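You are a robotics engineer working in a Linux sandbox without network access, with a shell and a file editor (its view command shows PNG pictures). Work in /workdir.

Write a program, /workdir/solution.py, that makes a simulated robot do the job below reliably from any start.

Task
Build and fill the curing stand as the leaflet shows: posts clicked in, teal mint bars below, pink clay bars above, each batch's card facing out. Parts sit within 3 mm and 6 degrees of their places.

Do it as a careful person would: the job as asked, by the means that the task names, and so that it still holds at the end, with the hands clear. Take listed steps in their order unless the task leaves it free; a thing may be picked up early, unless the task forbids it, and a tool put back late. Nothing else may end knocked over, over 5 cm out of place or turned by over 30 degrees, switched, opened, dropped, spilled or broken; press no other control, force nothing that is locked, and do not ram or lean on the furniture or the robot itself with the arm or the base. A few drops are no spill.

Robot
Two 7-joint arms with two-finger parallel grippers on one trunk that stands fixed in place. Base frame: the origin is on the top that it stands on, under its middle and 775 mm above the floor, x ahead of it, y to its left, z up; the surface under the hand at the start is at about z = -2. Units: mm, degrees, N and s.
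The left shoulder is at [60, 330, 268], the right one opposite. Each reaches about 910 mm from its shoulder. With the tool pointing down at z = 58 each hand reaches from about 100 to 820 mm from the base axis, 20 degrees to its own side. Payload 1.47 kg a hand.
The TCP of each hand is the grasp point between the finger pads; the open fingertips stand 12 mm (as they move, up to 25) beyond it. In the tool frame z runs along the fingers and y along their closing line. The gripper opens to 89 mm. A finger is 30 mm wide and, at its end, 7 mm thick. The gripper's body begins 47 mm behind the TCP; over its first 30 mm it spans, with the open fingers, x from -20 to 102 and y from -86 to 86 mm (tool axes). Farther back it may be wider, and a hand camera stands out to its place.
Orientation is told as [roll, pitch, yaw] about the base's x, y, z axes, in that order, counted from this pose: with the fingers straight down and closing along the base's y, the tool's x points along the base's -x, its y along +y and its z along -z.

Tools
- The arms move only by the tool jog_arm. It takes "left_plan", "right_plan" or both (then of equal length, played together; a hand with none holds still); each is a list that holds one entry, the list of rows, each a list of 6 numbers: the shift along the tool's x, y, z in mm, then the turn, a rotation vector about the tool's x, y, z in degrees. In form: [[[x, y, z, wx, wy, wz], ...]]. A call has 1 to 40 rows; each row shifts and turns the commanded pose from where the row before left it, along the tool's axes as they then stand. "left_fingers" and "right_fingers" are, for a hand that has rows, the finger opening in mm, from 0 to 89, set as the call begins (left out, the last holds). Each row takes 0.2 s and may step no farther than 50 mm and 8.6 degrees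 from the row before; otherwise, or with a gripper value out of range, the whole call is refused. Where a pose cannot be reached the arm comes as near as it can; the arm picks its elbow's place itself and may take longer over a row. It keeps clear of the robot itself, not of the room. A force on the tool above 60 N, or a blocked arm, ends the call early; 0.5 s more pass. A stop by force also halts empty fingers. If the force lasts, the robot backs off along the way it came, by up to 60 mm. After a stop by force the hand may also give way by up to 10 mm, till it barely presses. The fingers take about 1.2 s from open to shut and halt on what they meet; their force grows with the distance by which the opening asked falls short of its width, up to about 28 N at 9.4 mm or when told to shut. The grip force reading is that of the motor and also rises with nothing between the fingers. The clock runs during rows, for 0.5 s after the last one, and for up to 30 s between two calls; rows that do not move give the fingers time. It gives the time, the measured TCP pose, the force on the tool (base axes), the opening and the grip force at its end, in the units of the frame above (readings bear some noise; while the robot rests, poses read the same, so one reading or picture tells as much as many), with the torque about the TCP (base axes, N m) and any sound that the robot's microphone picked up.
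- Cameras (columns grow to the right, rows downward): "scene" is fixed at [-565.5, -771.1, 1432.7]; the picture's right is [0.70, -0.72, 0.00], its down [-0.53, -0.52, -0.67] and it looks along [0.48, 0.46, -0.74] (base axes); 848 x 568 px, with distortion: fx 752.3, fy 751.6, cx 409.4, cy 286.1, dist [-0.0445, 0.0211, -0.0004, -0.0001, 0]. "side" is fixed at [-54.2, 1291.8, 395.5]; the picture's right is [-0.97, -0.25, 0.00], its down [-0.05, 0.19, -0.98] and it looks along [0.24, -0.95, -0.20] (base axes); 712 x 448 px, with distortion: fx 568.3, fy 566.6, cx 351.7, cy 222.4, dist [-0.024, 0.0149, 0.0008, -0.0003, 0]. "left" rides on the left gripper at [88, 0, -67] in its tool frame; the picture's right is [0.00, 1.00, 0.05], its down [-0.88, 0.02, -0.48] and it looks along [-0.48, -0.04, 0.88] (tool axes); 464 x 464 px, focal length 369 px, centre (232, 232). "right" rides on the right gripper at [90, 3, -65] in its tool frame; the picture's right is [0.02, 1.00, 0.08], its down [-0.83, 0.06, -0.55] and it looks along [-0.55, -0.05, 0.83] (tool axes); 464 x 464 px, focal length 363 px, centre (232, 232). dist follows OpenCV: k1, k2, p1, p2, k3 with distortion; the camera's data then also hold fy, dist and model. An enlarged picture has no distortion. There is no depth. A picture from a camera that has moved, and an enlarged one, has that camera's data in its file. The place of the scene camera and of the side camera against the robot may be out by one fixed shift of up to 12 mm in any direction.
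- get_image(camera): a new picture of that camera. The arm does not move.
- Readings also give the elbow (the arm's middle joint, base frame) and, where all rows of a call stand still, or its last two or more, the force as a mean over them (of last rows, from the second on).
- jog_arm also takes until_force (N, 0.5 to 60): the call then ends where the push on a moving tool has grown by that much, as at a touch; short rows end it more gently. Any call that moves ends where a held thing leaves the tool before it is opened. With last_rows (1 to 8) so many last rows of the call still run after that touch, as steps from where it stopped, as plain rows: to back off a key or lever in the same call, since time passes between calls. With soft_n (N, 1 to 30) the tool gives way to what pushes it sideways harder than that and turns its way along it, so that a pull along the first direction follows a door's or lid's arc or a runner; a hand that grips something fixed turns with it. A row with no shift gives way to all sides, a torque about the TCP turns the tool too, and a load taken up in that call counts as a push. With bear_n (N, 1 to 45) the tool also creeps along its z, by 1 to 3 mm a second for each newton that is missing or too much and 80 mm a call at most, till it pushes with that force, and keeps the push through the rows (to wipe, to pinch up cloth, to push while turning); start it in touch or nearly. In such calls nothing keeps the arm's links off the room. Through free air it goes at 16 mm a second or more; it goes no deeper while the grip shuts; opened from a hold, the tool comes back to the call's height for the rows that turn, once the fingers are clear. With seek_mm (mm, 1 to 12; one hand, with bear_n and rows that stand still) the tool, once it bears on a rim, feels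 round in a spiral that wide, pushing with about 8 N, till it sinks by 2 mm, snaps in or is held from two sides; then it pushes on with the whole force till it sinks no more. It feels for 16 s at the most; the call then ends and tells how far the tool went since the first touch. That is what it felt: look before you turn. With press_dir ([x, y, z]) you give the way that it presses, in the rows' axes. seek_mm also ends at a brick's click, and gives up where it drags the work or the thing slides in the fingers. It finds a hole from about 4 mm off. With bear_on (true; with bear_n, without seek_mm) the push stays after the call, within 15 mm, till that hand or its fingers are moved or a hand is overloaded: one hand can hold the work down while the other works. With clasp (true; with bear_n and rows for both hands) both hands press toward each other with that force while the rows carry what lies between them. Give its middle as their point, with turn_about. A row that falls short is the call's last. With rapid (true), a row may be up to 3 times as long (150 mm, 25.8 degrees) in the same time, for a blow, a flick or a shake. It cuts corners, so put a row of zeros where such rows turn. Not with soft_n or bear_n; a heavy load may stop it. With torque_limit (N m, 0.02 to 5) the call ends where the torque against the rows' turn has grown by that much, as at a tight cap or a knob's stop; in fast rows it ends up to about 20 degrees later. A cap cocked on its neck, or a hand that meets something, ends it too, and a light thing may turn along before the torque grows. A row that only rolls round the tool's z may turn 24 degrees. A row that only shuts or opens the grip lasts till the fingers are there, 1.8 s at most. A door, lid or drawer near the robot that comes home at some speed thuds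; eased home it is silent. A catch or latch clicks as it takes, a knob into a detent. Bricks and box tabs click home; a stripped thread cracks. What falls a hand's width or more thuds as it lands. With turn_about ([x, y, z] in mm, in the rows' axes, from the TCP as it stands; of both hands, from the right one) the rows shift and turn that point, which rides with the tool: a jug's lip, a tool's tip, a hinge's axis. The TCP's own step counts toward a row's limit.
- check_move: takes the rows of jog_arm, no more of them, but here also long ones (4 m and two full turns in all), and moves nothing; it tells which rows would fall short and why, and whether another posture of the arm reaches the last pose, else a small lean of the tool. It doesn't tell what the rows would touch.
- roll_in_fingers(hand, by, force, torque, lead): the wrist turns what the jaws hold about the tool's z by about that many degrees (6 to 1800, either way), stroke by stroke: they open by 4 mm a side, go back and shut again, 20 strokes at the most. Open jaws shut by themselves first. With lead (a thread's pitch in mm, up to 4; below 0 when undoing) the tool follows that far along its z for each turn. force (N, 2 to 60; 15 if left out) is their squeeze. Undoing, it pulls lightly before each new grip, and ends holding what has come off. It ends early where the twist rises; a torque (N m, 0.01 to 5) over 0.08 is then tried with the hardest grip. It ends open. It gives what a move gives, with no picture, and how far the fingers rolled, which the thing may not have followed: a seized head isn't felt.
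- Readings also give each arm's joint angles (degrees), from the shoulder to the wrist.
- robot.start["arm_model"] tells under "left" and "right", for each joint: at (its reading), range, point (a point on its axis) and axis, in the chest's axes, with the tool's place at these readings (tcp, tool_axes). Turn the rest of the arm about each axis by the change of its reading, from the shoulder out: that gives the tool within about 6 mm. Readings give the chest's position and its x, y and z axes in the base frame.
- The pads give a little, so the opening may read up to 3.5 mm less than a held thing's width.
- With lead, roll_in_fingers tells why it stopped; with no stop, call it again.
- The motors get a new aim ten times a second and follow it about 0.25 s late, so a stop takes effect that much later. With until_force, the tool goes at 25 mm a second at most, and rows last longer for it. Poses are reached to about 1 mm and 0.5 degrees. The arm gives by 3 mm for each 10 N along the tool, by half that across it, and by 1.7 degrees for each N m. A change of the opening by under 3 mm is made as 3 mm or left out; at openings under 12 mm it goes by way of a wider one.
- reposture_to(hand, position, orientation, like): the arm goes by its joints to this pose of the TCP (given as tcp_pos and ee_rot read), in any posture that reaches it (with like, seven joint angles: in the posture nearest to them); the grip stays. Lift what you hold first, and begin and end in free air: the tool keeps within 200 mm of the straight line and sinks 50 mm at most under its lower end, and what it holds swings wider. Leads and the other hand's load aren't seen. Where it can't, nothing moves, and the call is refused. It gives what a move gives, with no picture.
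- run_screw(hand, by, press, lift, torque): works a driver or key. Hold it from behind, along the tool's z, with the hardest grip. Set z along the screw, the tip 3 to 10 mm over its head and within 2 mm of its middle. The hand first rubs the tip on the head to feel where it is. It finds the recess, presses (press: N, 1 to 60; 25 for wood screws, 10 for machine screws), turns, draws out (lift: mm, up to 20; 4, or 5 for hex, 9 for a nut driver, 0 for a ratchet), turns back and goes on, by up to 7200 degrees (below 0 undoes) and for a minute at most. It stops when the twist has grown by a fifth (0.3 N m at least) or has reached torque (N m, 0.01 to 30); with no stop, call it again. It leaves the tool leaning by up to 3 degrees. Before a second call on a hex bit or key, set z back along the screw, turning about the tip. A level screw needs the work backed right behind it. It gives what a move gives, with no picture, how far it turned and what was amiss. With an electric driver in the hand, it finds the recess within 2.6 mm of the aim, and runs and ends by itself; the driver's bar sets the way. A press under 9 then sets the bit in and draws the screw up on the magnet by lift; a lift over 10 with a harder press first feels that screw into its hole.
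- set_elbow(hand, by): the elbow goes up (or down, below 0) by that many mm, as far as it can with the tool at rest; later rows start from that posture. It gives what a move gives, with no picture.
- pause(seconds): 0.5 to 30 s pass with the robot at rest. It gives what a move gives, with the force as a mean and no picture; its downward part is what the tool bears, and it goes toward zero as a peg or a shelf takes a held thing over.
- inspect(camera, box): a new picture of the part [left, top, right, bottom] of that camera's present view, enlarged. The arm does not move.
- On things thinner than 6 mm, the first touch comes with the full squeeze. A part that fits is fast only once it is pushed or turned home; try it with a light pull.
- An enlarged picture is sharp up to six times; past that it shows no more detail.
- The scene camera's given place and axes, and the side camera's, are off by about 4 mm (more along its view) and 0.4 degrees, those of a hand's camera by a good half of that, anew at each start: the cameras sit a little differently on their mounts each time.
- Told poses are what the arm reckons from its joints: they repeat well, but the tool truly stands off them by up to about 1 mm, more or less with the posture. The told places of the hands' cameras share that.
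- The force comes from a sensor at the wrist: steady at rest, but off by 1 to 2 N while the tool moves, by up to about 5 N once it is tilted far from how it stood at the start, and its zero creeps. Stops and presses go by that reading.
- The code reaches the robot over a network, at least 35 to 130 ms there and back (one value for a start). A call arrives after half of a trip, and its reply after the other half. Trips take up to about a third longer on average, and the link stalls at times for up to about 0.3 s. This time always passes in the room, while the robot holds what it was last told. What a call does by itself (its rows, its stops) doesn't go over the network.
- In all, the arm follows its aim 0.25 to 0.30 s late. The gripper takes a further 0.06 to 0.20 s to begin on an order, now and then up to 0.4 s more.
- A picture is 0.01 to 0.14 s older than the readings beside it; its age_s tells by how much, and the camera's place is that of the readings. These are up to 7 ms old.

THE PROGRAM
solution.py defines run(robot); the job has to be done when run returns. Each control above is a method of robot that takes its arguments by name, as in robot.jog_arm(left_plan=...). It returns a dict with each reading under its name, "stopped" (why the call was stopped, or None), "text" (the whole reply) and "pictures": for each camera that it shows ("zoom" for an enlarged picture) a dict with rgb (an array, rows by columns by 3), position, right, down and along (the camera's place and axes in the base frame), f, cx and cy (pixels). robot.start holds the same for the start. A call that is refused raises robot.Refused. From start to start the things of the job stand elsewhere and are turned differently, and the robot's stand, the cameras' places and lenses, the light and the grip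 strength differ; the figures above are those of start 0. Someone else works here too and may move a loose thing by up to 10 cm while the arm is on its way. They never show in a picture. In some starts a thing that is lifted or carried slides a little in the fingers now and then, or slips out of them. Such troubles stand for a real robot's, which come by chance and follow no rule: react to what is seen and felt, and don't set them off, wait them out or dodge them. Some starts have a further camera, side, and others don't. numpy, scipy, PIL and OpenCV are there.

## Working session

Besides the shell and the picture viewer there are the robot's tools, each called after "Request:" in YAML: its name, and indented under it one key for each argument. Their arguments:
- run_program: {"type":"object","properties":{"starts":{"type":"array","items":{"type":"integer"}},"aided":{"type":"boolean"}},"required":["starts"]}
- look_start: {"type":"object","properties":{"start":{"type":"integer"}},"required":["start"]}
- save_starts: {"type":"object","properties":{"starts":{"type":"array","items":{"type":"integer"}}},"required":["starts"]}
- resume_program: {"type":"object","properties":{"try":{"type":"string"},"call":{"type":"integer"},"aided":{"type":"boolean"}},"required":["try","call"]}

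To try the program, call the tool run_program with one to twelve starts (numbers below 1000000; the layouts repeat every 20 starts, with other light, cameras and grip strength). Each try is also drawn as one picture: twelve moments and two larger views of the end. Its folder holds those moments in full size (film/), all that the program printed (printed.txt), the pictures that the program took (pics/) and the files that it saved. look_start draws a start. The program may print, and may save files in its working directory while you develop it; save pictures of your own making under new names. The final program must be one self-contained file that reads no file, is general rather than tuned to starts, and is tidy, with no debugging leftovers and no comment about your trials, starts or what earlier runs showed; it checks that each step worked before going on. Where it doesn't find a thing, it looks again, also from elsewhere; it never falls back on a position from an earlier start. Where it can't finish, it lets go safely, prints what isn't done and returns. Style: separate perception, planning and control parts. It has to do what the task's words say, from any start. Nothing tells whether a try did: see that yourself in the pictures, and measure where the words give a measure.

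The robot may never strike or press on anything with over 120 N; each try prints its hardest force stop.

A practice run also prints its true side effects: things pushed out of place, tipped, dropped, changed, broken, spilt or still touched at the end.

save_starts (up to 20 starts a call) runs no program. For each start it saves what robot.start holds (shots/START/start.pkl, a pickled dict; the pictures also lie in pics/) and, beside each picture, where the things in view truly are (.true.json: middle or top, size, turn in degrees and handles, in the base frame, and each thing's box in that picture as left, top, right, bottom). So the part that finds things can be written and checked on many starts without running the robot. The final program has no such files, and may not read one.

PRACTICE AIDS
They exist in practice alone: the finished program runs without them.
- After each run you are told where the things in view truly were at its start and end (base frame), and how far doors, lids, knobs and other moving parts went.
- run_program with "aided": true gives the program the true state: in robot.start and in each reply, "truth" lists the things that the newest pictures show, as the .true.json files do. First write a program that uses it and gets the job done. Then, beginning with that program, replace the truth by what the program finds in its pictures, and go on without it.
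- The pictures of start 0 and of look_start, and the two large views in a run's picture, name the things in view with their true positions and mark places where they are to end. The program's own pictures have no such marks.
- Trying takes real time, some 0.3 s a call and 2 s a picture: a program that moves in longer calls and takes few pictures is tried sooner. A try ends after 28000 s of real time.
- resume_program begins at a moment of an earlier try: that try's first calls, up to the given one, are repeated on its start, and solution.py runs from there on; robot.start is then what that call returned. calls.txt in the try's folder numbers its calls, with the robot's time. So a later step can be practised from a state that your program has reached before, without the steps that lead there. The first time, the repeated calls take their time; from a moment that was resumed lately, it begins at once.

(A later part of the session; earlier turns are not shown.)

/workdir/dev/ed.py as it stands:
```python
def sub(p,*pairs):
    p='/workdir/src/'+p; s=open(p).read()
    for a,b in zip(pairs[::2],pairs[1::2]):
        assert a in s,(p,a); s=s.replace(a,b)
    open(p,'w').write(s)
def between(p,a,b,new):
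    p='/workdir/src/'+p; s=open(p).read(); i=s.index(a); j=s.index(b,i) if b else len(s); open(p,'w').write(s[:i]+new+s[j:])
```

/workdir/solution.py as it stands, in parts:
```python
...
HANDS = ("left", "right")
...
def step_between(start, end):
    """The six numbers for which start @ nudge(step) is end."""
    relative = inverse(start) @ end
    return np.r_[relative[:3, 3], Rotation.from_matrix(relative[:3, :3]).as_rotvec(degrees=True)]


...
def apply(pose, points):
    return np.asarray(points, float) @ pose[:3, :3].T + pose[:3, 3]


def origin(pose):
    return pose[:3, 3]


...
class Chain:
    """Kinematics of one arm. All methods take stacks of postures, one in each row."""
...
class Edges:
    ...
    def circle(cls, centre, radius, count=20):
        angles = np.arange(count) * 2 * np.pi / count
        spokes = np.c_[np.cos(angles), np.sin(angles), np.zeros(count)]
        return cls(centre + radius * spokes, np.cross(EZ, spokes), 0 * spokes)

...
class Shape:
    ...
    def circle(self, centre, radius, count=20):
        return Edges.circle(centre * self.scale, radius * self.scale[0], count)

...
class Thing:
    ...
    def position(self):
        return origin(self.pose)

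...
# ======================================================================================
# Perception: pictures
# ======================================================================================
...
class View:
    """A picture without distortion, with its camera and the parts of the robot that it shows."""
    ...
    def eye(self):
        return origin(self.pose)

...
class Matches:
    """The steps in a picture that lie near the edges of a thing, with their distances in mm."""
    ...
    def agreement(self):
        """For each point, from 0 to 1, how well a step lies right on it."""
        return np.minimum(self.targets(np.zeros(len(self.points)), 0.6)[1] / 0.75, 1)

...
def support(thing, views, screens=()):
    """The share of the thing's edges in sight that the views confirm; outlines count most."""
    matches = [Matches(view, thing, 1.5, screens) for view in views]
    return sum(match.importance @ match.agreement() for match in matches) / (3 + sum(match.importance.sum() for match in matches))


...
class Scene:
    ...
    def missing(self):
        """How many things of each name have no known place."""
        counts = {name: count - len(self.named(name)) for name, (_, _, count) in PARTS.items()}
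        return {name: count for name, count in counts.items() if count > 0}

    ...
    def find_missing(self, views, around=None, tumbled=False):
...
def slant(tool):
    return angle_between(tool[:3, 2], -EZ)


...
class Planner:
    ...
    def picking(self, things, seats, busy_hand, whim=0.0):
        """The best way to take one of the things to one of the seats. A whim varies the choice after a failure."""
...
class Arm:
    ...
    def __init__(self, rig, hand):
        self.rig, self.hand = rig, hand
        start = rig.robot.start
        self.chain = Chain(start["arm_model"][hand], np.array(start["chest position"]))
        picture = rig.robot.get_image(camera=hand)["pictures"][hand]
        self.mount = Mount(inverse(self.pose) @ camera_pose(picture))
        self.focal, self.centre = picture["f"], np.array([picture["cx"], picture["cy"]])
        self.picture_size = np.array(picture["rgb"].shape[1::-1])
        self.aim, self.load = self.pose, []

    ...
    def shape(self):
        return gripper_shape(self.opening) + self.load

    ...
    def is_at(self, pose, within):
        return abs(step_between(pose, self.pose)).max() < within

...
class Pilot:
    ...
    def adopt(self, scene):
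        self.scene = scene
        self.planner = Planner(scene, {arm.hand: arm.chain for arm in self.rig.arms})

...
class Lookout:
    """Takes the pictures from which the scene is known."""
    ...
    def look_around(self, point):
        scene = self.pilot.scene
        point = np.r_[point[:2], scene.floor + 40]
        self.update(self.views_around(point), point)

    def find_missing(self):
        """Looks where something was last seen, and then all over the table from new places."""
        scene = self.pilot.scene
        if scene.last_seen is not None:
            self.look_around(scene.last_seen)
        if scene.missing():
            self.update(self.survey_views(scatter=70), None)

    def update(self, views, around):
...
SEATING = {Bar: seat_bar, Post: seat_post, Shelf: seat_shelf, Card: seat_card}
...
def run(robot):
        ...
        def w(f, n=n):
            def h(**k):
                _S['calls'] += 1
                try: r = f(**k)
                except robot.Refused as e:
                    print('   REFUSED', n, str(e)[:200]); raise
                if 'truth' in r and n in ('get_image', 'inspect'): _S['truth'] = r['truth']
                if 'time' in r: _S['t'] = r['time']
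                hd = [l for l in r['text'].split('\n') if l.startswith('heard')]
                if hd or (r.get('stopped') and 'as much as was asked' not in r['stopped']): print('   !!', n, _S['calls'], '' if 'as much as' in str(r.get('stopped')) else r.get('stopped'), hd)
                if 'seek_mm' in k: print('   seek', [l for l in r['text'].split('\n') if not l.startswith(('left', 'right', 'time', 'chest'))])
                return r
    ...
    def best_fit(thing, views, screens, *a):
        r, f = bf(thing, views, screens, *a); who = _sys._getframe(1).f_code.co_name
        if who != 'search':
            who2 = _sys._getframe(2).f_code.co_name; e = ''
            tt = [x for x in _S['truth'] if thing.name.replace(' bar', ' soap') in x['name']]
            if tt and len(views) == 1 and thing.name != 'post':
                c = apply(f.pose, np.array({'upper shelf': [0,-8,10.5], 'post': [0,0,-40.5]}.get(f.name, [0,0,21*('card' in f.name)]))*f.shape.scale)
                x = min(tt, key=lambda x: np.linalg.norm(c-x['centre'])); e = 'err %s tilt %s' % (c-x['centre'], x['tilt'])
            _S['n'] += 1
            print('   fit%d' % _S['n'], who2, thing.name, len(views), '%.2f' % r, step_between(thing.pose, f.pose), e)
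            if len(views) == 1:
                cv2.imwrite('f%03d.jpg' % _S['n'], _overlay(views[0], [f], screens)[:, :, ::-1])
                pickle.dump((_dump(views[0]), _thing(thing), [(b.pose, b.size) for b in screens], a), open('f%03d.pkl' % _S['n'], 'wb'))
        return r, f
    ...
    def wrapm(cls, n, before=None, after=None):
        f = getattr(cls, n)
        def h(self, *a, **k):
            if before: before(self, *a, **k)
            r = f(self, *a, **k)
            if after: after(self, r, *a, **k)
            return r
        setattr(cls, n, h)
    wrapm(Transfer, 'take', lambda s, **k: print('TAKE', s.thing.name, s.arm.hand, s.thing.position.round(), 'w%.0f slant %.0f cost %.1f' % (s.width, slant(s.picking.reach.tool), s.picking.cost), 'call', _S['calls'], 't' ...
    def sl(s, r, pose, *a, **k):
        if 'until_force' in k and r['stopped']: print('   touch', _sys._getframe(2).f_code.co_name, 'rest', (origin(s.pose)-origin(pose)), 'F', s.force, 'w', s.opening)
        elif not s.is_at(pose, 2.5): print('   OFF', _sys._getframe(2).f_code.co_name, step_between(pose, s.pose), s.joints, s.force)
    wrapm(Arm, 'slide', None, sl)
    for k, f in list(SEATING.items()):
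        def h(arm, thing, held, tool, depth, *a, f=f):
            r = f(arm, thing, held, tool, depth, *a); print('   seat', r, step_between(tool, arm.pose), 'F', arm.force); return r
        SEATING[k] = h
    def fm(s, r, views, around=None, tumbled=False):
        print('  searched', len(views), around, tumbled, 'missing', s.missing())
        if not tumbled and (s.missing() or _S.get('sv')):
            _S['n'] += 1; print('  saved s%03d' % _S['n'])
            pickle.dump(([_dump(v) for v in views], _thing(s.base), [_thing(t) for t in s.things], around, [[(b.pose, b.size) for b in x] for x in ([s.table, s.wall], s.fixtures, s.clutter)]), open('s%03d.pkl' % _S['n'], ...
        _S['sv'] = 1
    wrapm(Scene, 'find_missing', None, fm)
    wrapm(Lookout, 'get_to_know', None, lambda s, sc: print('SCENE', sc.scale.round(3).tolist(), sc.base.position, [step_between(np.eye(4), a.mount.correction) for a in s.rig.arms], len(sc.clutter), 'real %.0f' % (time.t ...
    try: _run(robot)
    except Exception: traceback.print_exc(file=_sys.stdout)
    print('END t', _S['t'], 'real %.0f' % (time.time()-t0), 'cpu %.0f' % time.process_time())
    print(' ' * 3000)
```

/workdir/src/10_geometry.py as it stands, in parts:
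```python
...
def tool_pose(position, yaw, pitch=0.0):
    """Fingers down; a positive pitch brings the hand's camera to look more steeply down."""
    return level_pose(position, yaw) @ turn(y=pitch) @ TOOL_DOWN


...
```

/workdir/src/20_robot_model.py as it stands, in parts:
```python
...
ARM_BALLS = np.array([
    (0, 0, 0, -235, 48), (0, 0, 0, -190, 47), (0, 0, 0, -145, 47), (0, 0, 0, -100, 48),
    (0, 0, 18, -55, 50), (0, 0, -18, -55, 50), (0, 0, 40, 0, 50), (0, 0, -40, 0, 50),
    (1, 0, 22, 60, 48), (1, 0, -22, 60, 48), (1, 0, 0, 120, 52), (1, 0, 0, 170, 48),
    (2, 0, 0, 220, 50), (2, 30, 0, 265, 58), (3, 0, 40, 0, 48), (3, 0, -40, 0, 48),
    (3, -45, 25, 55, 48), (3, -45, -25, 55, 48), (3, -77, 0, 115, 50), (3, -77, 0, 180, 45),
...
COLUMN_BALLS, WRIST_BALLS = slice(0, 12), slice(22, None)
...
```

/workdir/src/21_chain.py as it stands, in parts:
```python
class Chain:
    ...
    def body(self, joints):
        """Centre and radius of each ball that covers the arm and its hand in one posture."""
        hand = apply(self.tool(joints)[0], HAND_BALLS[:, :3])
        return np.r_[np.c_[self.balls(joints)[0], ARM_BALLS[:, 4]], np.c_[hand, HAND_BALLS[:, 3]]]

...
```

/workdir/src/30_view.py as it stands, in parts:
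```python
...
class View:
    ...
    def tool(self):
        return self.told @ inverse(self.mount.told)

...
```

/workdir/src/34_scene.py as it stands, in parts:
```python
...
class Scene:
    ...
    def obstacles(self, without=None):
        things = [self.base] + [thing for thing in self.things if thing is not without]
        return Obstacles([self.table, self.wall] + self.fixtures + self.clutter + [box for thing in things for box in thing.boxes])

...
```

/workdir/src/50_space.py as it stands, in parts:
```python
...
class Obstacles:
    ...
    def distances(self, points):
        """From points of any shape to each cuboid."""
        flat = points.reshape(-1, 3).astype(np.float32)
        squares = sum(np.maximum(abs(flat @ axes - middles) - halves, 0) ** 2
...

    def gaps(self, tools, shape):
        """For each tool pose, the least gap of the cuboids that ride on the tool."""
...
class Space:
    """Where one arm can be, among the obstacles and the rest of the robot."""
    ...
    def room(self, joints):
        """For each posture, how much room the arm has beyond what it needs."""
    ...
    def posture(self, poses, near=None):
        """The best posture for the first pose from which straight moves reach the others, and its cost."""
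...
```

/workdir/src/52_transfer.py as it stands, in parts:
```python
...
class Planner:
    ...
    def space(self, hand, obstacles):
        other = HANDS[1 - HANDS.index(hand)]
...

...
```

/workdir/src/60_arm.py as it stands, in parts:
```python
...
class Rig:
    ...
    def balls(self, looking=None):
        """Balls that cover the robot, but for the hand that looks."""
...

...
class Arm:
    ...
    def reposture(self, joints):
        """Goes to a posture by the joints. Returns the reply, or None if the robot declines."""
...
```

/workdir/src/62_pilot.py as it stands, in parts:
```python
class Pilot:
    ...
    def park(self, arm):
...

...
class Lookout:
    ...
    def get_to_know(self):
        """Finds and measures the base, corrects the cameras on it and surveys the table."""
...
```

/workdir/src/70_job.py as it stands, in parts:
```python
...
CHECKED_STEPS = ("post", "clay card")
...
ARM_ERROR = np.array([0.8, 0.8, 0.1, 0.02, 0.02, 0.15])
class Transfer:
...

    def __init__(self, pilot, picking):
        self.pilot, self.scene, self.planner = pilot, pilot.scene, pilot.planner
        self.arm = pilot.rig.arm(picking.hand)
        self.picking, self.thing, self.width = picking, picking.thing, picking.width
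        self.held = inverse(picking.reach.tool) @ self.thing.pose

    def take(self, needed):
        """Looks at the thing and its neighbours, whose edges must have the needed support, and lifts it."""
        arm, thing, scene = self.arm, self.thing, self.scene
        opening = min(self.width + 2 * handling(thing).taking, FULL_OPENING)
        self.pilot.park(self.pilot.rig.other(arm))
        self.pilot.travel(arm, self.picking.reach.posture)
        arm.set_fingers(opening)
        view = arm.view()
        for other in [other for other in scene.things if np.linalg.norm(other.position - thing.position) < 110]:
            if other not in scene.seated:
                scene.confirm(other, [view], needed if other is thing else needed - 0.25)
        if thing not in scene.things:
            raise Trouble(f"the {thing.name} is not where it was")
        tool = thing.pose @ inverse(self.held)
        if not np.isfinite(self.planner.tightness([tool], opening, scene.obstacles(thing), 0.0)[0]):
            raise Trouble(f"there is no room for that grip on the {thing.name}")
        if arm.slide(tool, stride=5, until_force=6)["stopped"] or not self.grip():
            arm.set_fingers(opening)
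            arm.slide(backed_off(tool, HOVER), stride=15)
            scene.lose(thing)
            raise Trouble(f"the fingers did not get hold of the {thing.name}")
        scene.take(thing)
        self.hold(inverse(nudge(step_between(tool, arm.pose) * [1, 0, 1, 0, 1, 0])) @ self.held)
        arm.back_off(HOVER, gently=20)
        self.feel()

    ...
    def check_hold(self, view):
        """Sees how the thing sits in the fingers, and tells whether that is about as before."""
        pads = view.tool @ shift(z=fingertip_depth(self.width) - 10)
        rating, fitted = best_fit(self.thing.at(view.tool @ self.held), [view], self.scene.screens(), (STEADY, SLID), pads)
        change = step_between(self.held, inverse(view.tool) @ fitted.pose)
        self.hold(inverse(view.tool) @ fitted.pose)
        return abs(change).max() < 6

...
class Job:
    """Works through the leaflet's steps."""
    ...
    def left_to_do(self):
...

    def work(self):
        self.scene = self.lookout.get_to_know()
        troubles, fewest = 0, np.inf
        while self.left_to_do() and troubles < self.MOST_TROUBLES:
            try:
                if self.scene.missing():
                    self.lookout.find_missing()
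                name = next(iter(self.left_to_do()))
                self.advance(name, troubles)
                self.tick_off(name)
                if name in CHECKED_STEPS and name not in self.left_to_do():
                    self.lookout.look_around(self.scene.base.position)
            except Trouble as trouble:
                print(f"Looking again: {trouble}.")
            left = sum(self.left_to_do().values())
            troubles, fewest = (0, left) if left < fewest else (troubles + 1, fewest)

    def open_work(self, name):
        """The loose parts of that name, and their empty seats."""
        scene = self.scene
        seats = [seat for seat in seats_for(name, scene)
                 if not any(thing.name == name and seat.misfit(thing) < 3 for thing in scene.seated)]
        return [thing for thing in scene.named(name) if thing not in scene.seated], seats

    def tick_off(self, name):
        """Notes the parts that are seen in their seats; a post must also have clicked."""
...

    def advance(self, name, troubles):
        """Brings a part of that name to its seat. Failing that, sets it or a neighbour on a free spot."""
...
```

```bash
cd /workdir && grep -v "^ *$" runs/014_start14/printed.txt | sed 's/  */ /g' | grep -v " take " | cut -c1-170 | sed -n 20,130p; wc -l runs/014_start0/calls.txt; grep -c REFUSED runs/014_start0/printed.txt; grep TAKE runs/014_start0/printed.txt | tail -1; sed -n 505,515p runs/014_start0/calls.txt;  sed -n 540,545p runs/014_start0/calls.txt
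```

```text
 seat True [-0.2 -0. -1.3 0.2 0.1 -0. ] F [-0.3 0. 0.3]
 fit13 leave mint bar 1 0.86 [-0.1 1.3 0.1 -0. 0. 0.1] err [-0.5 0.1 0.2] tilt 0
TAKE mint bar right [ 70. -86. 24.] w69 slant 0 cost 5.8 call 142 t 231.7 real 227
 fit15 put mint bar 1 0.77 [-0. 0. 0.2 -0.1 1.2 0.2] err [-0.6 0.4 0.2] tilt 0
 rack [ 0.2 -0.7 -0. -0. 0. 0. ] 0.93
 touch touch_down rest [0.1 0.3 5.4] F [-0.2 -0.4 0. ] w 69.2
 seat True [-0.3 -0.1 -0.4 -0.1 0.2 -0.3] F [-0.2 -0.4 0. ]
 fit16 leave mint bar 1 0.73 [ 0.5 0.9 -0.4 -0.1 -0.1 -0.1] err [-0.2 0.7 -0.3] tilt 0
TAKE mint bar left [356. 398. 10.] w69 slant 20 cost 13.8 call 159 t 266.0 real 254
 touch put_down_here rest [ 1.4 0.5 29.6] F [ 0.4 0.1 -0.3] w 69.2
 fit19 leave mint bar 1 0.83 [-0.2 0.7 0.4 0.1 -0. 0. ] err [ 0.2 -0.4 -0.2] tilt 90
TAKE mint bar left [304. 460. 10.] w69 slant 20 cost 10.1 call 173 t 297.2 real 278
 fit23 put mint bar 1 0.79 [ 0. 0.2 0.2 -0. 0.7 -0.1] err [-0.1 0.3 -0. ] tilt 180
 touch touch_down rest [0.2 0.1 5.1] F [ 0.1 -1. 0.3] w 69.2
 seat True [ 0.1 0.2 -0.1 0.2 0.2 -0.1] F [ 0.1 -1. 0.3]
 fit24 leave mint bar 1 0.84 [-0.2 0.3 -0.1 -0. 0. -0.3] 
TAKE mint bar left [ 35. 201. 25.] w69 slant 30 cost 10.4 call 189 t 325.7 real 301
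 fit26 put mint bar 1 0.77 [-0.4 0.2 -0.3 0.5 -1.3 0.1] err [-0.3 0.1 0.3] tilt 180
 rack [-0. -0.4 -0. 0. -0. -0. ] 0.91
 touch touch_down rest [ 0.1 0.1 10.3] F [ 0.1 0.1 -1.3] w 69.2
 seat False [-2.7 0. -4.6 0. -0.2 -0.1] F [ 0.1 0.1 -1.3]
 fit27 put mint bar 1 0.79 [ 0.2 0.1 0.3 -0.1 -1.3 -0. ] err [-0.4 -0. 0.5] tilt 178
 rack [ 0.3 -0.2 -0. 0. -0. -0.1] 0.91
 touch touch_down rest [-0.1 0. 10.5] F [ 0.4 0.5 -0.2] w 69.2
 seat False [-2.9 -0.1 -4.6 -0.1 0.2 -0.1] F [ 0.4 0.5 -0.2]
 fit28 put mint bar 1 0.76 [ 0.2 -0. 0. -0.2 -0.8 -0. ] err [-0. -0. -0.2] tilt 177
 rack [ 0. -0.1 -0. 0. -0. -0.1] 0.92
 touch touch_down rest [ 0.3 0. 11.8] F [ 0.4 -0.5 -0.3] w 69.2
 seat False [-3.7 0.3 -5.7 -0.1 0. -0.1] F [ 0.4 -0.5 -0.3]
 fit29 put mint bar 1 0.73 [ 0.2 -0.1 0.1 -0.2 -0.3 0. ] err [ 0.2 -0.7 -0. ] tilt 176
 rack [ 0.2 -0.2 -0.1 0. -0. -0.1] 0.91
 touch touch_down rest [ 0.5 -0.6 11.6] F [-0.2 -0.3 0.1] w 69.2
 seat False [-4.1 0.5 -5.2 0.1 0.3 -0.1] F [-0.2 -0.3 0.1]
 fit30 put mint bar 1 0.76 [ 0.7 -0.2 0.4 -0.2 0.4 -0.1] err [-0.7 0.9 -1. ] tilt 176
 touch touch_down rest [-0.3 -0.4 5.5] F [-0.2 -0.4 -0.9] w 69.2
 seat True [-0.1 0.5 -0.5 -0. 0. -0.3] F [-0.2 -0.4 -0.9]
 fit31 leave mint bar 1 0.83 [-0. -0.4 -0.3 -0. -0.1 -0.3] 
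TAKE mint bar left [ 34. 200. 25.] w69 slant 20 cost 11.3 call 227 t 391.0 real 351
 fit33 put mint bar 1 0.70 [ 0.1 0. -0. -0.1 1. -0.1] err [ 0.4 0.5 -0.3] tilt 180
 rack [ 0. -0.1 0. 0. -0. -0. ] 0.91
 touch touch_down rest [0.4 0.8 5.6] F [0.2 0.6 0.9] w 69.2
 seat True [ 0.6 0.4 -0.8 -0.1 -0.2 -0.1] F [0.2 0.6 0.9]
 fit34 leave mint bar 1 0.72 [-0.2 -0.1 0.3 0. 0.1 -0.3] 
TAKE mint bar left [356. 398. 10.] w69 slant 20 cost 13.2 call 242 t 418.8 real 373
 touch put_down_here rest [ 1.5 0.2 30.9] F [0.1 0.2 0. ] w 69.2
 fit36 leave mint bar 1 0.85 [-0.2 0.2 0.1 0.1 -0. 0. ] 
TAKE mint bar left [357. 397. 10.] w69 slant 20 cost 13.1 call 255 t 446.2 real 391
 touch put_down_here rest [ 2.3 -0.6 29.7] F [0.1 0.3 0.5] w 69.2
 fit38 leave mint bar 1 0.84 [-0.2 1.2 0.3 -0.1 -0. 0. ] 
TAKE mint bar left [358. 396. 10.] w69 slant 20 cost 13.3 call 268 t 470.6 real 409
 touch put_down_here rest [ 0.9 1.5 30.6] F [0.2 0.1 0.2] w 69.2
 fit40 leave mint bar 1 0.80 [-0.2 1.2 0.5 0. -0. 0. ] 
TAKE mint bar left [357. 397. 10.] w69 slant 20 cost 13.8 call 281 t 494.6 real 426
 touch put_down_here rest [ 0.8 -0.5 31. ] F [-0.3 -0.4 0.5] w 69.2
 fit42 leave mint bar 1 0.91 [-0.2 -0.2 -0.2 0. 0. -0. ] 
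TAKE mint bar left [358. 397. 11.] w69 slant 30 cost 13.1 call 294 t 522.9 real 445
 touch put_down_here rest [ 1. 1.1 30. ] F [-0.4 0.5 1. ] w 69.2
 fit44 leave mint bar 1 0.94 [-0.6 0.5 -0.3 0. -0. 0. ] 
TAKE mint bar left [358. 396. 13.] w69 slant 30 cost 12.8 call 307 t 551.9 real 465
 touch put_down_here rest [ 0.6 0.6 32.1] F [-0.9 0.4 1.9] w 69.2
 fit46 leave mint bar 1 0.95 [0.3 0.4 0.2 0.1 0. 0. ] 
TAKE mint bar left [358. 396. 11.] w69 slant 20 cost 14.1 call 320 t 577.0 real 482
 touch put_down_here rest [-0.2 -0.1 32.4] F [-0.6 -0.5 1.3] w 69.2
 fit48 leave mint bar 1 0.93 [-0.1 -0.3 0.3 -0.3 0. -0. ] 
TAKE mint bar left [358. 397. 11.] w69 slant 20 cost 14.1 call 333 t 605.6 real 502
 touch put_down_here rest [ 1.6 0.5 28.9] F [ 0.3 -0.3 0.8] w 69.2
 fit50 leave mint bar 1 0.86 [ 0.3 0.4 0.2 -0.2 0. 0. ] 
TAKE mint bar left [359. 396. 11.] w69 slant 20 cost 13.3 call 346 t 633.7 real 520
 touch put_down_here rest [ 0.6 0.7 30.4] F [0. 0.3 0.5] w 69.2
 fit52 leave mint bar 1 0.83 [-0.1 0.5 -0.4 0.1 -0. 0. ] 
TAKE mint bar left [358. 398. 10.] w69 slant 20 cost 15.6 call 359 t 657.3 real 539
 touch put_down_here rest [ 0.4 1.3 34.5] F [-0.7 -0.3 1.4] w 69.2
 fit54 leave mint bar 1 0.90 [ 1.4 0.5 0.6 0.2 -3.2 0.8] 
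TAKE mint bar left [358. 399. 10.] w69 slant 30 cost 14.5 call 372 t 680.8 real 555
 touch put_down_here rest [-0.5 0.4 29.4] F [0.3 0. 0. ] w 69.2
 fit56 leave mint bar 1 0.95 [-0.1 0.4 -0.1 -0.2 0. 0. ] 
TAKE mint bar left [358. 398. 10.] w69 slant 30 cost 13.3 call 385 t 705.4 real 573
 touch put_down_here rest [-0.9 0.6 28.9] F [ 0.2 -0.1 0.4] w 69.2
 fit58 leave mint bar 1 0.95 [-0. 0.2 0.2 -0.2 0. 0. ] 
Not done: 1 x mint bar, 1 x mint card, 4 x post, 1 x upper shelf, 6 x clay bar, 1 x clay card.
END t 733.4 real 591 cpu 58
553 runs/014_start0/calls.txt
30
TAKE clay card right [ 380. -312.    2.] w2 slant 2 cost 4.3 call 543 t 854.0 real 751
505 840.8 s jog_arm
506 843.5 s reposture_to
507 844.9 s jog_arm
508 845.0 s get_image
509 847.2 s jog_arm
510 850.4 s jog_arm
511 851.8 s jog_arm
512 854.0 s jog_arm
513 854.0 s get_image
514 856.5 s reposture_to
515 858.8 s reposture_to
540 903.5 s reposture_to
541 904.4 s jog_arm
542 904.5 s get_image
543 905.3 s reposture_to
544 907.7 s reposture_to
545 908.6 s jog_arm
```

```bash
cd /workdir && cat > dev/tail_log.py <<'EOF'


import pickle, time, traceback, types, zlib, base64, sys as _sys
np.set_printoptions(precision=1, suppress=True, linewidth=200)
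_run = run
_S = {'n': 0, 'truth': [], 'calls': 0, 'log': [], 't': 0}
_m = types.ModuleType('sol'); _m.__dict__.update(globals()); _sys.modules['sol'] = _m
for _c in list(globals().values()):
    if isinstance(_c, type) and _c.__module__ == __name__: _c.__module__ = 'sol'
View.__getstate__ = lambda v: {k: x for k, x in v.__dict__.items() if k not in ('clear', 'smooth', 'colours')}
RESUME = None
def _overlay(v, things, screens=()):
    im = v.rgb.copy()
    for t in things:
        m = Matches(v, t, 1.5, screens)
        for q, a in zip(m.pixels, m.agreement()): cv2.circle(im, tuple((q*8).round().astype(int)), 8, (255,255,0) if a > .5 else (255,0,255), -1, cv2.LINE_AA, 3)
    return im
def run(robot):
    g = globals(); t0 = time.time()
    state = pickle.loads(zlib.decompress(base64.b64decode(RESUME))) if RESUME else None
    if state:
        for k, v in state['start'].items(): robot.start.setdefault(k, v)
        _S['calls'] = state['call']
    for n in ('get_image', 'inspect', 'jog_arm', 'reposture_to', 'pause', 'check_move', 'set_elbow'):
        def w(f, n=n):
            def h(**k):
                try: r = f(**k)
                except robot.Refused as e:
                    _S['log'].append((_S['calls'], n, k, str(e)))
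                    print('   REFUSED', n, _S['calls'], str(e)[:200]); raise
                _S['calls'] += 1
                _S['log'].append((_S['calls'], n, k, {a: b for a, b in r.items() if a != 'pictures'}))
                if 'truth' in r and n in ('get_image', 'inspect'): _S['truth'] = r['truth']
                if 'time' in r: _S['t'] = r['time']
                hd = [l for l in r['text'].split('\n') if l.startswith('heard')]
                if hd or (r.get('stopped') and 'as much as was asked' not in r['stopped']): print('   !!', n, _S['calls'], '' if 'as much as' in str(r.get('stopped')) else r.get('stopped'), hd)
                if 'seek_mm' in k: print('   seek', [l for l in r['text'].split('\n') if not l.startswith(('left', 'right', 'time', 'chest'))])
                return r
            return h
        setattr(robot, n, w(getattr(robot, n)))
    bf = g['best_fit']
    def best_fit(thing, views, screens, *a):
        r, f = bf(thing, views, screens, *a); who = _sys._getframe(1).f_code.co_name
        if who not in ('search', '<listcomp>', '<genexpr>'):
            who2 = _sys._getframe(2).f_code.co_name; e = ''
            tt = [x for x in _S['truth'] if thing.name.replace(' bar', ' soap') in x['name'] and 'centre' in x]
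            if tt and len(views) == 1 and thing.name != 'post':
                c = apply(f.pose, np.array({'upper shelf': [0,-8,10.5], 'post': [0,0,-40.5]}.get(f.name, [0,0,21*('card' in f.name)]))*f.shape.scale)
                x = min(tt, key=lambda x: np.linalg.norm(c-x['centre'])); e = 'err %s tilt %s' % (c-x['centre'], x['tilt'])
            _S['n'] += 1
            print('   fit%d' % _S['n'], who2, thing.name, len(views), '%.2f' % r, step_between(thing.pose, f.pose), e)
            if len(views) == 1 and who2 != 'update':
                cv2.imwrite('f%03d.jpg' % _S['n'], _overlay(views[0], [f], screens)[:, :, ::-1])
                pickle.dump((views, thing, screens, a), open('f%03d.pkl' % _S['n'], 'wb'))
        return r, f
    g['best_fit'] = best_fit
    ft = g['fit']
    def fit(thing, views, spread, *a, **k):
        f = ft(thing, views, spread, *a, **k)
        if spread is ARM_ERROR: print('   rack', step_between(thing.pose, f.pose), '%.2f' % support(f, views, a[-1]))
        return f
    g['fit'] = fit
    def wrapm(cls, n, before=None, after=None):
        f = getattr(cls, n)
        def h(self, *a, **k):
            if before: before(self, *a, **k)
            r = f(self, *a, **k)
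            if after: after(self, r, *a, **k)
            return r
        setattr(cls, n, h)
    wrapm(Transfer, 'take', lambda s, *a, **k: print('TAKE', s.thing.name, s.arm.hand, s.thing.position.round(), 'w%.0f slant %.0f cost %.1f' % (s.width, slant(s.picking.reach.tool), s.picking.cost), 'call', _S['calls'], 't', _S['t'], 'real %.0f' % (time.time()-t0)))
    def snap(job, *a, **k):
        pickle.dump(dict(scene=job.scene, busy=job.busy_hand, call=_S['calls'], mounts=[a.mount.correction for a in job.rig.arms], joints=[a.joints for a in job.rig.arms],
                         start={k: v for k, v in robot.start.items() if k in ('arm_model', 'chest position')}), open('state%04d.pkl' % _S['calls'], 'wb'))
    wrapm(Job, 'step', snap)
    def sl(s, r, pose, *a, **k):
        if 'until_force' in k and r['stopped']: print('   touch', _sys._getframe(2).f_code.co_name, 'rest', (origin(s.pose)-origin(pose)), 'F', s.force, 'w', s.opening)
        elif not s.is_at(pose, 2.5) and 'bear_n' not in k: print('   OFF', _sys._getframe(2).f_code.co_name, _S['calls'], step_between(pose, s.pose), s.joints, s.force)
    wrapm(Arm, 'slide', None, sl)
    def rt(s, r, start, goal, shape):
        if r is None or len(r) > 3:
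            _S['n'] += 1; print('   ROUTE r%03d' % _S['n'], r and len(r), start, goal); pickle.dump((s, start, goal, shape), open('r%03d.pkl' % _S['n'], 'wb'))
    wrapm(Space, 'route', None, rt)
    wrapm(Trouble, '__init__', lambda s, *a: print('   TROUBLE', _S['calls'], *a))
    for k, f in list(SEATING.items()):
        def h(arm, thing, held, tool, depth, *a, f=f):
            r = f(arm, thing, held, tool, depth, *a); print('   seat', r, step_between(tool, arm.pose), 'F', arm.force); return r
        SEATING[k] = h
    def fb(s, views, around=None, tumbled=False):
        if not tumbled and _S.get('sv'):
            _S['n'] += 1; print('  saved s%03d' % _S['n']); pickle.dump((s, views, around), open('s%03d.pkl' % _S['n'], 'wb'))
        elif not tumbled: pickle.dump((s, views, around), open('survey.pkl', 'wb'))
        _S['sv'] = 1
    wrapm(Scene, 'find_missing', fb, lambda s, r, views, around=None, tumbled=False: print('  searched', len(views), around, tumbled, 'missing', s.missing()))
    wrapm(Lookout, 'get_to_know', None, lambda s, sc: print('SCENE', sc.scale.round(3).tolist(), sc.base.position, [step_between(np.eye(4), a.mount.correction) for a in s.rig.arms], len(sc.clutter), 'real %.0f' % (time.time()-t0)))
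    if state:
        def known(s):
            for arm, c in zip(s.rig.arms, state['mounts']): arm.mount.correction = c
            _S['sv'] = 1; s.pilot.adopt(state['scene']); return state['scene']
        Lookout.get_to_know = known
    try: g.get('experiment', _run)(robot)
    except Exception: traceback.print_exc(file=_sys.stdout)
    pickle.dump(_S['log'], open('log.pkl', 'wb'))
    print('END t', _S['t'], 'real %.0f' % (time.time()-t0), 'cpu %.0f' % time.process_time())
    print(' ' * 3000)
EOF
cat > mk.sh <<'EOF'
#!/bin/sh
# mk.sh [tail [state.pkl [experiment.py]]]
cd /workdir; cat src/*.py ${1:+dev/$1} > solution.py
[ -n "$2" ] && [ "$2" != "-" ] && python3 -c "
import zlib,base64
print('RESUME =',base64.b64encode(zlib.compress(open('$2','rb').read())))" >> solution.py
[ -n "$3" ] && cat dev/$3 >> solution.py
python3 -c "import solution"
EOF
cat >> dev/lib.py <<'EOF'
import types as _types
_m=_types.ModuleType('sol'); _m.__dict__.update(globals()); sys.modules['sol']=_m
def load(p): return pickle.load(open(p if p.startswith('/') else glob.glob('/workdir/runs/'+p)[0],'rb'))
_st=pickle.load(open('/workdir/shots/0/start.pkl','rb')); CHAINS={h:Chain(_st['arm_model'][h],np.array(_st['chest position'])) for h in HANDS}
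EOF
python3 - <<'EOF'
exec(open('/workdir/dev/ed.py').read())
sub('70_job.py','''            try:
                if self.scene.missing():
                    self.lookout.find_missing()
                name = next(iter(self.left_to_do()))
                self.advance(name, troubles)
                self.tick_off(name)
                if name in CHECKED_STEPS and name not in self.left_to_do():
                    self.lookout.look_around(self.scene.base.position)
            except''','''            try:
                self.step(troubles)
            except''','''    def open_work(''','''    def step(self, troubles):
        if self.scene.missing():
            self.lookout.find_missing()
        name = next(iter(self.left_to_do()))
        self.advance(name, troubles)
        self.tick_off(name)
        if name in CHECKED_STEPS and name not in self.left_to_do():
            self.lookout.look_around(self.scene.base.position)

    def open_work(''')
EOF
python3 - <<'EOF'
exec(open('/workdir/dev/lib.py').read())
for h in HANDS: print(CHAINS[h].limits.tolist(), CHAINS[h].sense, CHAINS[h].shoulder)
EOF
```

```text
[[-175.0, 175.0], [-116.0, 118.0], [-175.0, 175.0], [-3.0, 181.0], [-175.0, 175.0], [-95.0, 178.0], [-175.0, 175.0]] [-1.  1. -1.  1. -1.  1. -1.] [ 60.1 329.9 268. ]
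[[-175.0, 175.0], [-116.0, 118.0], [-175.0, 175.0], [-3.0, 181.0], [-175.0, 175.0], [-95.0, 178.0], [-175.0, 175.0]] [1. 1. 1. 1. 1. 1. 1.] [  60.1 -330.1  268. ]
```

```bash
cd /workdir && cat > dev/x_refuse.py <<'EOF'

def experiment(robot):
    job = Job(robot); scene = job.lookout.get_to_know(); P = job.pilot; rng = np.random.default_rng(1); out = []
    for arm in job.rig.arms:
        P.park(job.rig.other(arm)); n = 0
        other = job.rig.other(arm)
        while n < 70:
            centre = arm.chain.shoulder if n < 45 else other.chain.shoulder if n < 60 else np.zeros(3)
            r, a = rng.uniform(100, 220), rng.uniform(-110, 110)
            p = centre * [1, 1, 0] + [r * np.cos(np.radians(a)), r * np.sin(np.radians(a)), rng.uniform(100, 160)]
            pose = tool_pose(p, rng.uniform(0, 360), rng.uniform(-35, 35)); space = P.space(arm)
            if space.obstacles.gaps(pose, arm.shape)[0] < 20: continue
            q, c = space.posture([pose])
            if q is None or space.room(q)[0] > 45: continue
            route = space.route(arm.joints, q, arm.shape)
            if route is None: continue
            n += 1
            for j in route:
                j0 = arm.joints; reply = arm.reposture(j); text = ''
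                if reply is None:
                    try: text = robot.check_move(**{arm.hand + '_plan': [[step_between(arm.aim, arm.chain.tool(j)[0]).tolist()]]})['text']
                    except robot.Refused as e: text = str(e)
                out.append((arm.hand, j0, j, arm.joints, other.joints, reply is not None, text, arm.opening))
                if reply is None: break
    pickle.dump((out, scene), open('out.pkl', 'wb'))
EOF
./mk.sh tail_log.py - x_refuse.py
```

```text
(no output)
```

Request:
run_program:
  starts: [0]
  aided: true

```text
start 0: the program ran to its end; ended at 622 s after 294 calls; force stops 0; side effects: none; picture: runs/015_start0/film.png
truly, at the start (base frame, mm): upper shelf middle [241.0, 34.0, 9.0], turned -95.0 degrees; mint soap bar middle [480.0, -347.0, 27.0], turned -5.0 degrees; mint soap bar middle [283.0, -261.0, 27.0], turned -161.0 degrees; mint soap bar middle [186.0, 390.0, 27.0], turned -25.0 degrees; mint soap bar middle [236.0, -287.0, 27.0], turned 170.0 degrees; mint soap bar middle [66.0, -215.0, 27.0], turned 153.0 degrees; mint soap bar middle [363.0, -201.0, 27.0], turned -158.0 degrees; mint card middle [418.0, 413.0, 24.0], turned -93.0 degrees; clay soap bar middle [204.0, 272.0, 27.0], turned -112.0 degrees; clay soap bar middle [347.0, 281.0, 27.0], turned 88.0 degrees; clay soap bar middle [477.0, 421.0, 27.0], turned 7.0 degrees; clay soap bar middle [552.0, -190.0, 27.0], turned -82.0 degrees; clay soap bar middle [128.0, 204.0, 27.0], turned 163.0 degrees; clay soap bar middle [294.0, 235.0, 27.0], turned -155.0 degrees; clay card middle [381.0, -312.0, 24.0], turned -93.0 degrees; shelf post middle [456.0, 270.0, 64.0], turned -93.0 degrees
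truly, at the end (base frame, mm): upper shelf middle [241.0, 34.0, 9.0], turned -95.0 degrees; mint soap bar middle [480.0, -347.0, 27.0], turned -5.0 degrees; mint soap bar middle [283.0, -261.0, 27.0], turned -161.0 degrees; mint soap bar middle [186.0, 390.0, 27.0], turned -25.0 degrees; mint soap bar middle [236.0, -287.0, 27.0], turned 170.0 degrees; mint soap bar middle [66.0, -215.0, 27.0], turned 153.0 degrees; mint soap bar middle [363.0, -201.0, 27.0], turned -158.0 degrees; mint card middle [418.0, 413.0, 24.0], turned -93.0 degrees; clay soap bar middle [204.0, 272.0, 27.0], turned -112.0 degrees; clay soap bar middle [347.0, 281.0, 27.0], turned 88.0 degrees; clay soap bar middle [477.0, 421.0, 27.0], turned 7.0 degrees; clay soap bar middle [552.0, -190.0, 27.0], turned -82.0 degrees; clay soap bar middle [128.0, 204.0, 27.0], turned 163.0 degrees; clay soap bar middle [294.0, 235.0, 27.0], turned -155.0 degrees; clay card middle [381.0, -312.0, 24.0], turned -93.0 degrees; shelf post middle [456.0, 270.0, 64.0], turned -93.0 degrees
```

```bash
cd /workdir && tail -5 runs/015_start0/printed.txt | cut -c1-200; cat > dev/t_ref.py <<'EOF'
exec(open('/workdir/dev/lib.py').read())
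out,scene=load(sys.argv[1]+'*/out.pkl')
np.set_printoptions(precision=0,suppress=True,linewidth=200)
def parts(self,joints):
    joints = np.atleast_2d(joints)
    centres, radii, tools = self.chain.balls(joints), ARM_BALLS[:, 4], self.chain.tool(joints)
    column, girth = centres[:, COLUMN_BALLS], radii[COLUMN_BALLS]
    robot = np.concatenate([column, np.tile(self.others[:, :3], (len(joints), 1, 1))], 1)
    in_tool = (robot - tools[:, None, :3, 3]) @ tools[:, :3, :3]
    hand = self.hand.distances(in_tool) - np.r_[girth, self.others[:, 3]][:,None]
    wrist = np.linalg.norm(centres[:, WRIST_BALLS, None] - column[:, None], axis=3) - girth - radii[WRIST_BALLS, None]
    links = np.linalg.norm(centres[:, 8:, None] - self.others[:, :3], axis=3) - self.others[:, 3] - radii[8:, None]
    return hand.min(), np.unravel_index(hand.argmin(),hand.shape)[1:], wrist.min(), links.min()
for h,j0,j,j1,oj,ok,text,op in out:
    ch=CHAINS[h]; o=CHAINS[HANDS[1-HANDS.index(h)]]; S=Space(ch,scene.obstacles(),o.body(oj))
    a=parts(S,j); b=parts(S,np.linspace(j0,j,30))
    if not ok or a[0]<40: print(h[0],ok,j,'end hand %.0f %s wrist %.0f links %.0f'%(a[0],[int(x) for x in a[1]],a[2],a[3]),'path %.0f %.0f %.0f'%(b[0],b[2],b[3]),'dev %.0f'%abs(j1-j).max() if ok else text.replace('\n',' ')[:170])
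print(len(out),sum(o[5] for o in out))
EOF
python3 dev/t_ref.py 015
```

```text
   ROUTE r055 4 [ 72.3  17.5   1.8 126.4  18.3   8.1 -24.3] [ 147.2  -31.7  -15.   162.    -4.1   70.1 -167. ]
   ROUTE r056 None [129.4 -78.4 -48.3 165.9 -49.5  89.9 -49. ] [  91.4    3.9    0.   138.3   58.1   28.5 -100.1]
   REFUSED reposture_to 275 it found no way there; nothing moved
END t 621.8 real 412 cpu 34
                                                                                                                                                                                                        
l False [-160.  -76.   50.  173.   51.   94.    7.] end hand 39 [7, 7] wrist 37 links 253 path 39 37 140 every row is in reach
l True [ -53.  -37.  -30.  160.  -10.   76. -156.] end hand 38 [4, 9] wrist 131 links 148 path 38 131 148 dev 1
l True [146. -93. -50. 174. -61. 110. -39.] end hand 39 [6, 7] wrist 29 links 124 path 21 29 124 dev 6
l True [ 35. -76.  42. 167.  33.  97. -34.] end hand 31 [7, 8] wrist 75 links 107 path 29 75 102 dev 2
l False [ 38. -74.  50. 172.  41.  90. -33.] end hand 42 [7, 8] wrist 45 links 104 path 30 45 104 every row is in reach
l True [ 103.  -25.  -15.  153.    5.   78. -159.] end hand 38 [53, 12] wrist 170 links 64 path 38 56 64 dev 1
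l True [ 78. -45.  15. 163.   1.  82. 155.] end hand 27 [6, 9] wrist 121 links 78 path 27 121 77 dev 4
l True [-140.  -63.   15.  172.   26.   88.   33.] end hand 30 [7, 7] wrist 75 links 235 path 21 75 58 dev 3
l True [ 98. -40.   0. 168. -29.  67. -53.] end hand 38 [48, 9] wrist 92 links 56 path 37 92 56 dev 2
l True [ -3. -55.   0. 172.  -1.  83.  -3.] end hand 40 [5, 8] wrist 84 links 204 path 35 58 183 dev 0
l True [-137.  -55.   30.  170.   25.   68.  156.] end hand 31 [5, 9] wrist 75 links 235 path 31 75 95 dev 2
l True [-98. -41.  30. 159.  12.  81. 156.] end hand 31 [7, 9] wrist 137 links 168 path 31 45 96 dev 1
l True [ 45. -51.  50. 165.  35.  74. 151.] end hand 36 [7, 9] wrist 81 links 65 path 34 81 65 dev 1
l True [ 18. -70. -50. 173. -59. 106. 161.] end hand 32 [6, 7] wrist 32 links 252 path 32 32 252 dev 4
l True [ -63.  -68.  -50.  166.  -24.   89. -117.] end hand 34 [4, 9] wrist 83 links 39 path 21 32 39 dev 0
l True [-59. -32.  15. 159.   3.  83. 169.] end hand 30 [7, 9] wrist 145 links 164 path 30 129 153 dev 1
l True [ 29. -94. -50. 168. -59. 118. 156.] end hand 38 [6, 12] wrist 58 links 264 path 35 58 257 dev 6
l True [ 30.  37.  50. 107. -12.  31. 136.] end hand 33 [18, 8] wrist 320 links 46 path 33 256 46 dev 3
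l True [ 56.  20.  15. 113.  12.  39. -60.] end hand 36 [18, 9] wrist 309 links 39 path 25 309 34 dev 2
l False [ 36.  42.  50.  94. -21.  60.  93.] end hand 32 [18, 7] wrist 340 links 26 path 32 340 26 left hand would fall short: row 1 (row 1: the arm would meet the other arm; short by 166.0 mm and 126.0 degrees; no clear posture reaches the last pose from here; it does
l False [ 73.  59.   0.  45.  20.  69. 106.] end hand 31 [18, 7] wrist 390 links 28 path 31 388 28 left hand would fall short: row 1 (row 1: the arm would meet the other arm; short by 49.0 mm and 27.0 degrees; another posture of the arm reaches the last pose)
l True [ 48.  33.  30. 105.   2.  25. 138.] end hand 39 [18, 8] wrist 327 links 39 path 38 327 37 dev 2
l False [72. 43.  0. 69. 18. 68. 87.] end hand 32 [18, 8] wrist 374 links 30 path 32 372 30 left hand would fall short: row 1 (row 1: the arm would meet the other arm; short by 66.0 mm and 100.0 degrees; no clear posture reaches the last pose from here; it does 
l False [ 64.  56.  15.  54. -14.  71.  76.] end hand 78 [18, 8] wrist 387 links 52 path 57 372 52 every row is in reach
l False [ 38.  47.  50.  89. -46.  51.  28.] end hand 35 [18, 7] wrist 343 links 41 path 35 343 41 left hand would fall short: row 1 (row 1: the arm would meet the other arm; short by 62.0 mm and 31.0 degrees; no clear posture reaches the last pose from here; it does w
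l False [ 62.  45.  14.  59.  16.  57. -55.] end hand 41 [18, 11] wrist 383 links 37 path 40 374 37 left hand would fall short: row 1 (row 1: the arm would meet the other arm; short by 85.0 mm and 0.0 degrees; no clear posture reaches the last pose from here)
l True [ 75. -27.   0. 165.  -7.  42. -96.] end hand 38 [48, 9] wrist 121 links 123 path 38 121 35 dev 0
r True [-80. -47.  30. 168.  11.  75. 144.] end hand 27 [5, 9] wrist 94 links 117 path 27 79 117 dev 1
r False [ -4. -96.  50. 172.  67. 128.  32.] end hand 38 [6, 7] wrist 37 links 126 path 36 37 125 every row is in reach
r False [ -37.  -75.   50.  173.   51.   92. -172.] end hand 42 [6, 7] wrist 38 links 37 path 42 38 37 every row is in reach
r False [ -31.  -92.   50.  173.   51.   97. -122.] end hand 42 [6, 12] wrist 38 links 45 path 38 38 43 every row is in reach
r True [-62. -33.  30. 165.   1.  75. 152.] end hand 30 [5, 9] wrist 101 links 158 path 30 44 130 dev 1
r True [ 95. -62.   0. 172.   2.  87.   7.] end hand 36 [5, 8] wrist 85 links 116 path 36 85 116 dev 2
r False [-123.  -70.   50.  172.   56.   98.   18.] end hand 41 [6, 7] wrist 41 links 208 path 30 41 25 right hand would fall short: row 1 (row 1: the arm would meet the robot's body; short by 276.0 mm and 78.0 degrees; another posture of the arm reaches the last pose)
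r True [122. -52. -30. 171. -36.  72. -35.] end hand 34 [52, 9] wrist 66 links 84 path 34 66 84 dev 3
r True [-37. -86.  34. 157.  35. 107.   4.] end hand 33 [6, 6] wrist 110 links 32 path 30 54 32 dev 1
r False [-27. -92.  50. 172.  51.  99.   7.] end hand 33 [6, 7] wrist 41 links 61 path 33 41 36 every row is in reach
r True [164. -97. -50. 171. -55. 107. -40.] end hand 38 [7, 12] wrist 43 links 106 path 24 43 106 dev 5
r True [  76. -102.  -50.  170.  -58.  125.  161.] end hand 26 [7, 7] wrist 45 links 311 path 25 45 311 dev 7
r False [-118.  -76.   50.  173.   56.   95.   28.] end hand 46 [6, 7] wrist 36 links 185 path 46 36 78 every row is in reach
r False [-17. -96.  50. 171.  54.  94. -18.] end hand 52 [6, 8] wrist 43 links 86 path 52 43 84 every row is in reach
r True [ 12.  43.  75. 120.  -9.  52.  88.] end hand 34 [22, 7] wrist 295 links 33 path 34 295 33 dev 2
r False [ 46.  32.  30. 107. -48.  19.  39.] end hand 36 [19, 7] wrist 311 links 34 path 36 310 34 right hand would fall short: row 1 (row 1: the arm would meet the other arm; short by 47.0 mm and 53.0 degrees; no clear posture reaches the last pose from here; it does 
r False [ 68.  66.  30.  30. -30.  88. -60.] end hand 25 [19, 7] wrist 390 links 26 path 25 306 26 right hand would fall short: row 1 (row 1: the arm would meet the other arm; short by 126.0 mm and 125.0 degrees; no clear posture reaches the last pose from here)
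r True [  86.   -3.    0.  146.   -8.   20. -163.] end hand 33 [48, 9] wrist 212 links 46 path 33 212 44 dev 7
r True [ 91. -27.   0. 153.  -1.  69.  -3.] end hand 30 [53, 7] wrist 181 links 57 path 30 181 57 dev 2
r True [ 89.  -6.   0. 142. -12.  72. -17.] end hand 26 [48, 9] wrist 226 links 36 path 23 226 36 dev 8
r False [ 21. -69.  50. 172.  60.  68. -63.] end hand 95 [6, 7] wrist 40 links 129 path 47 40 129 every row is in reach
183 165
```

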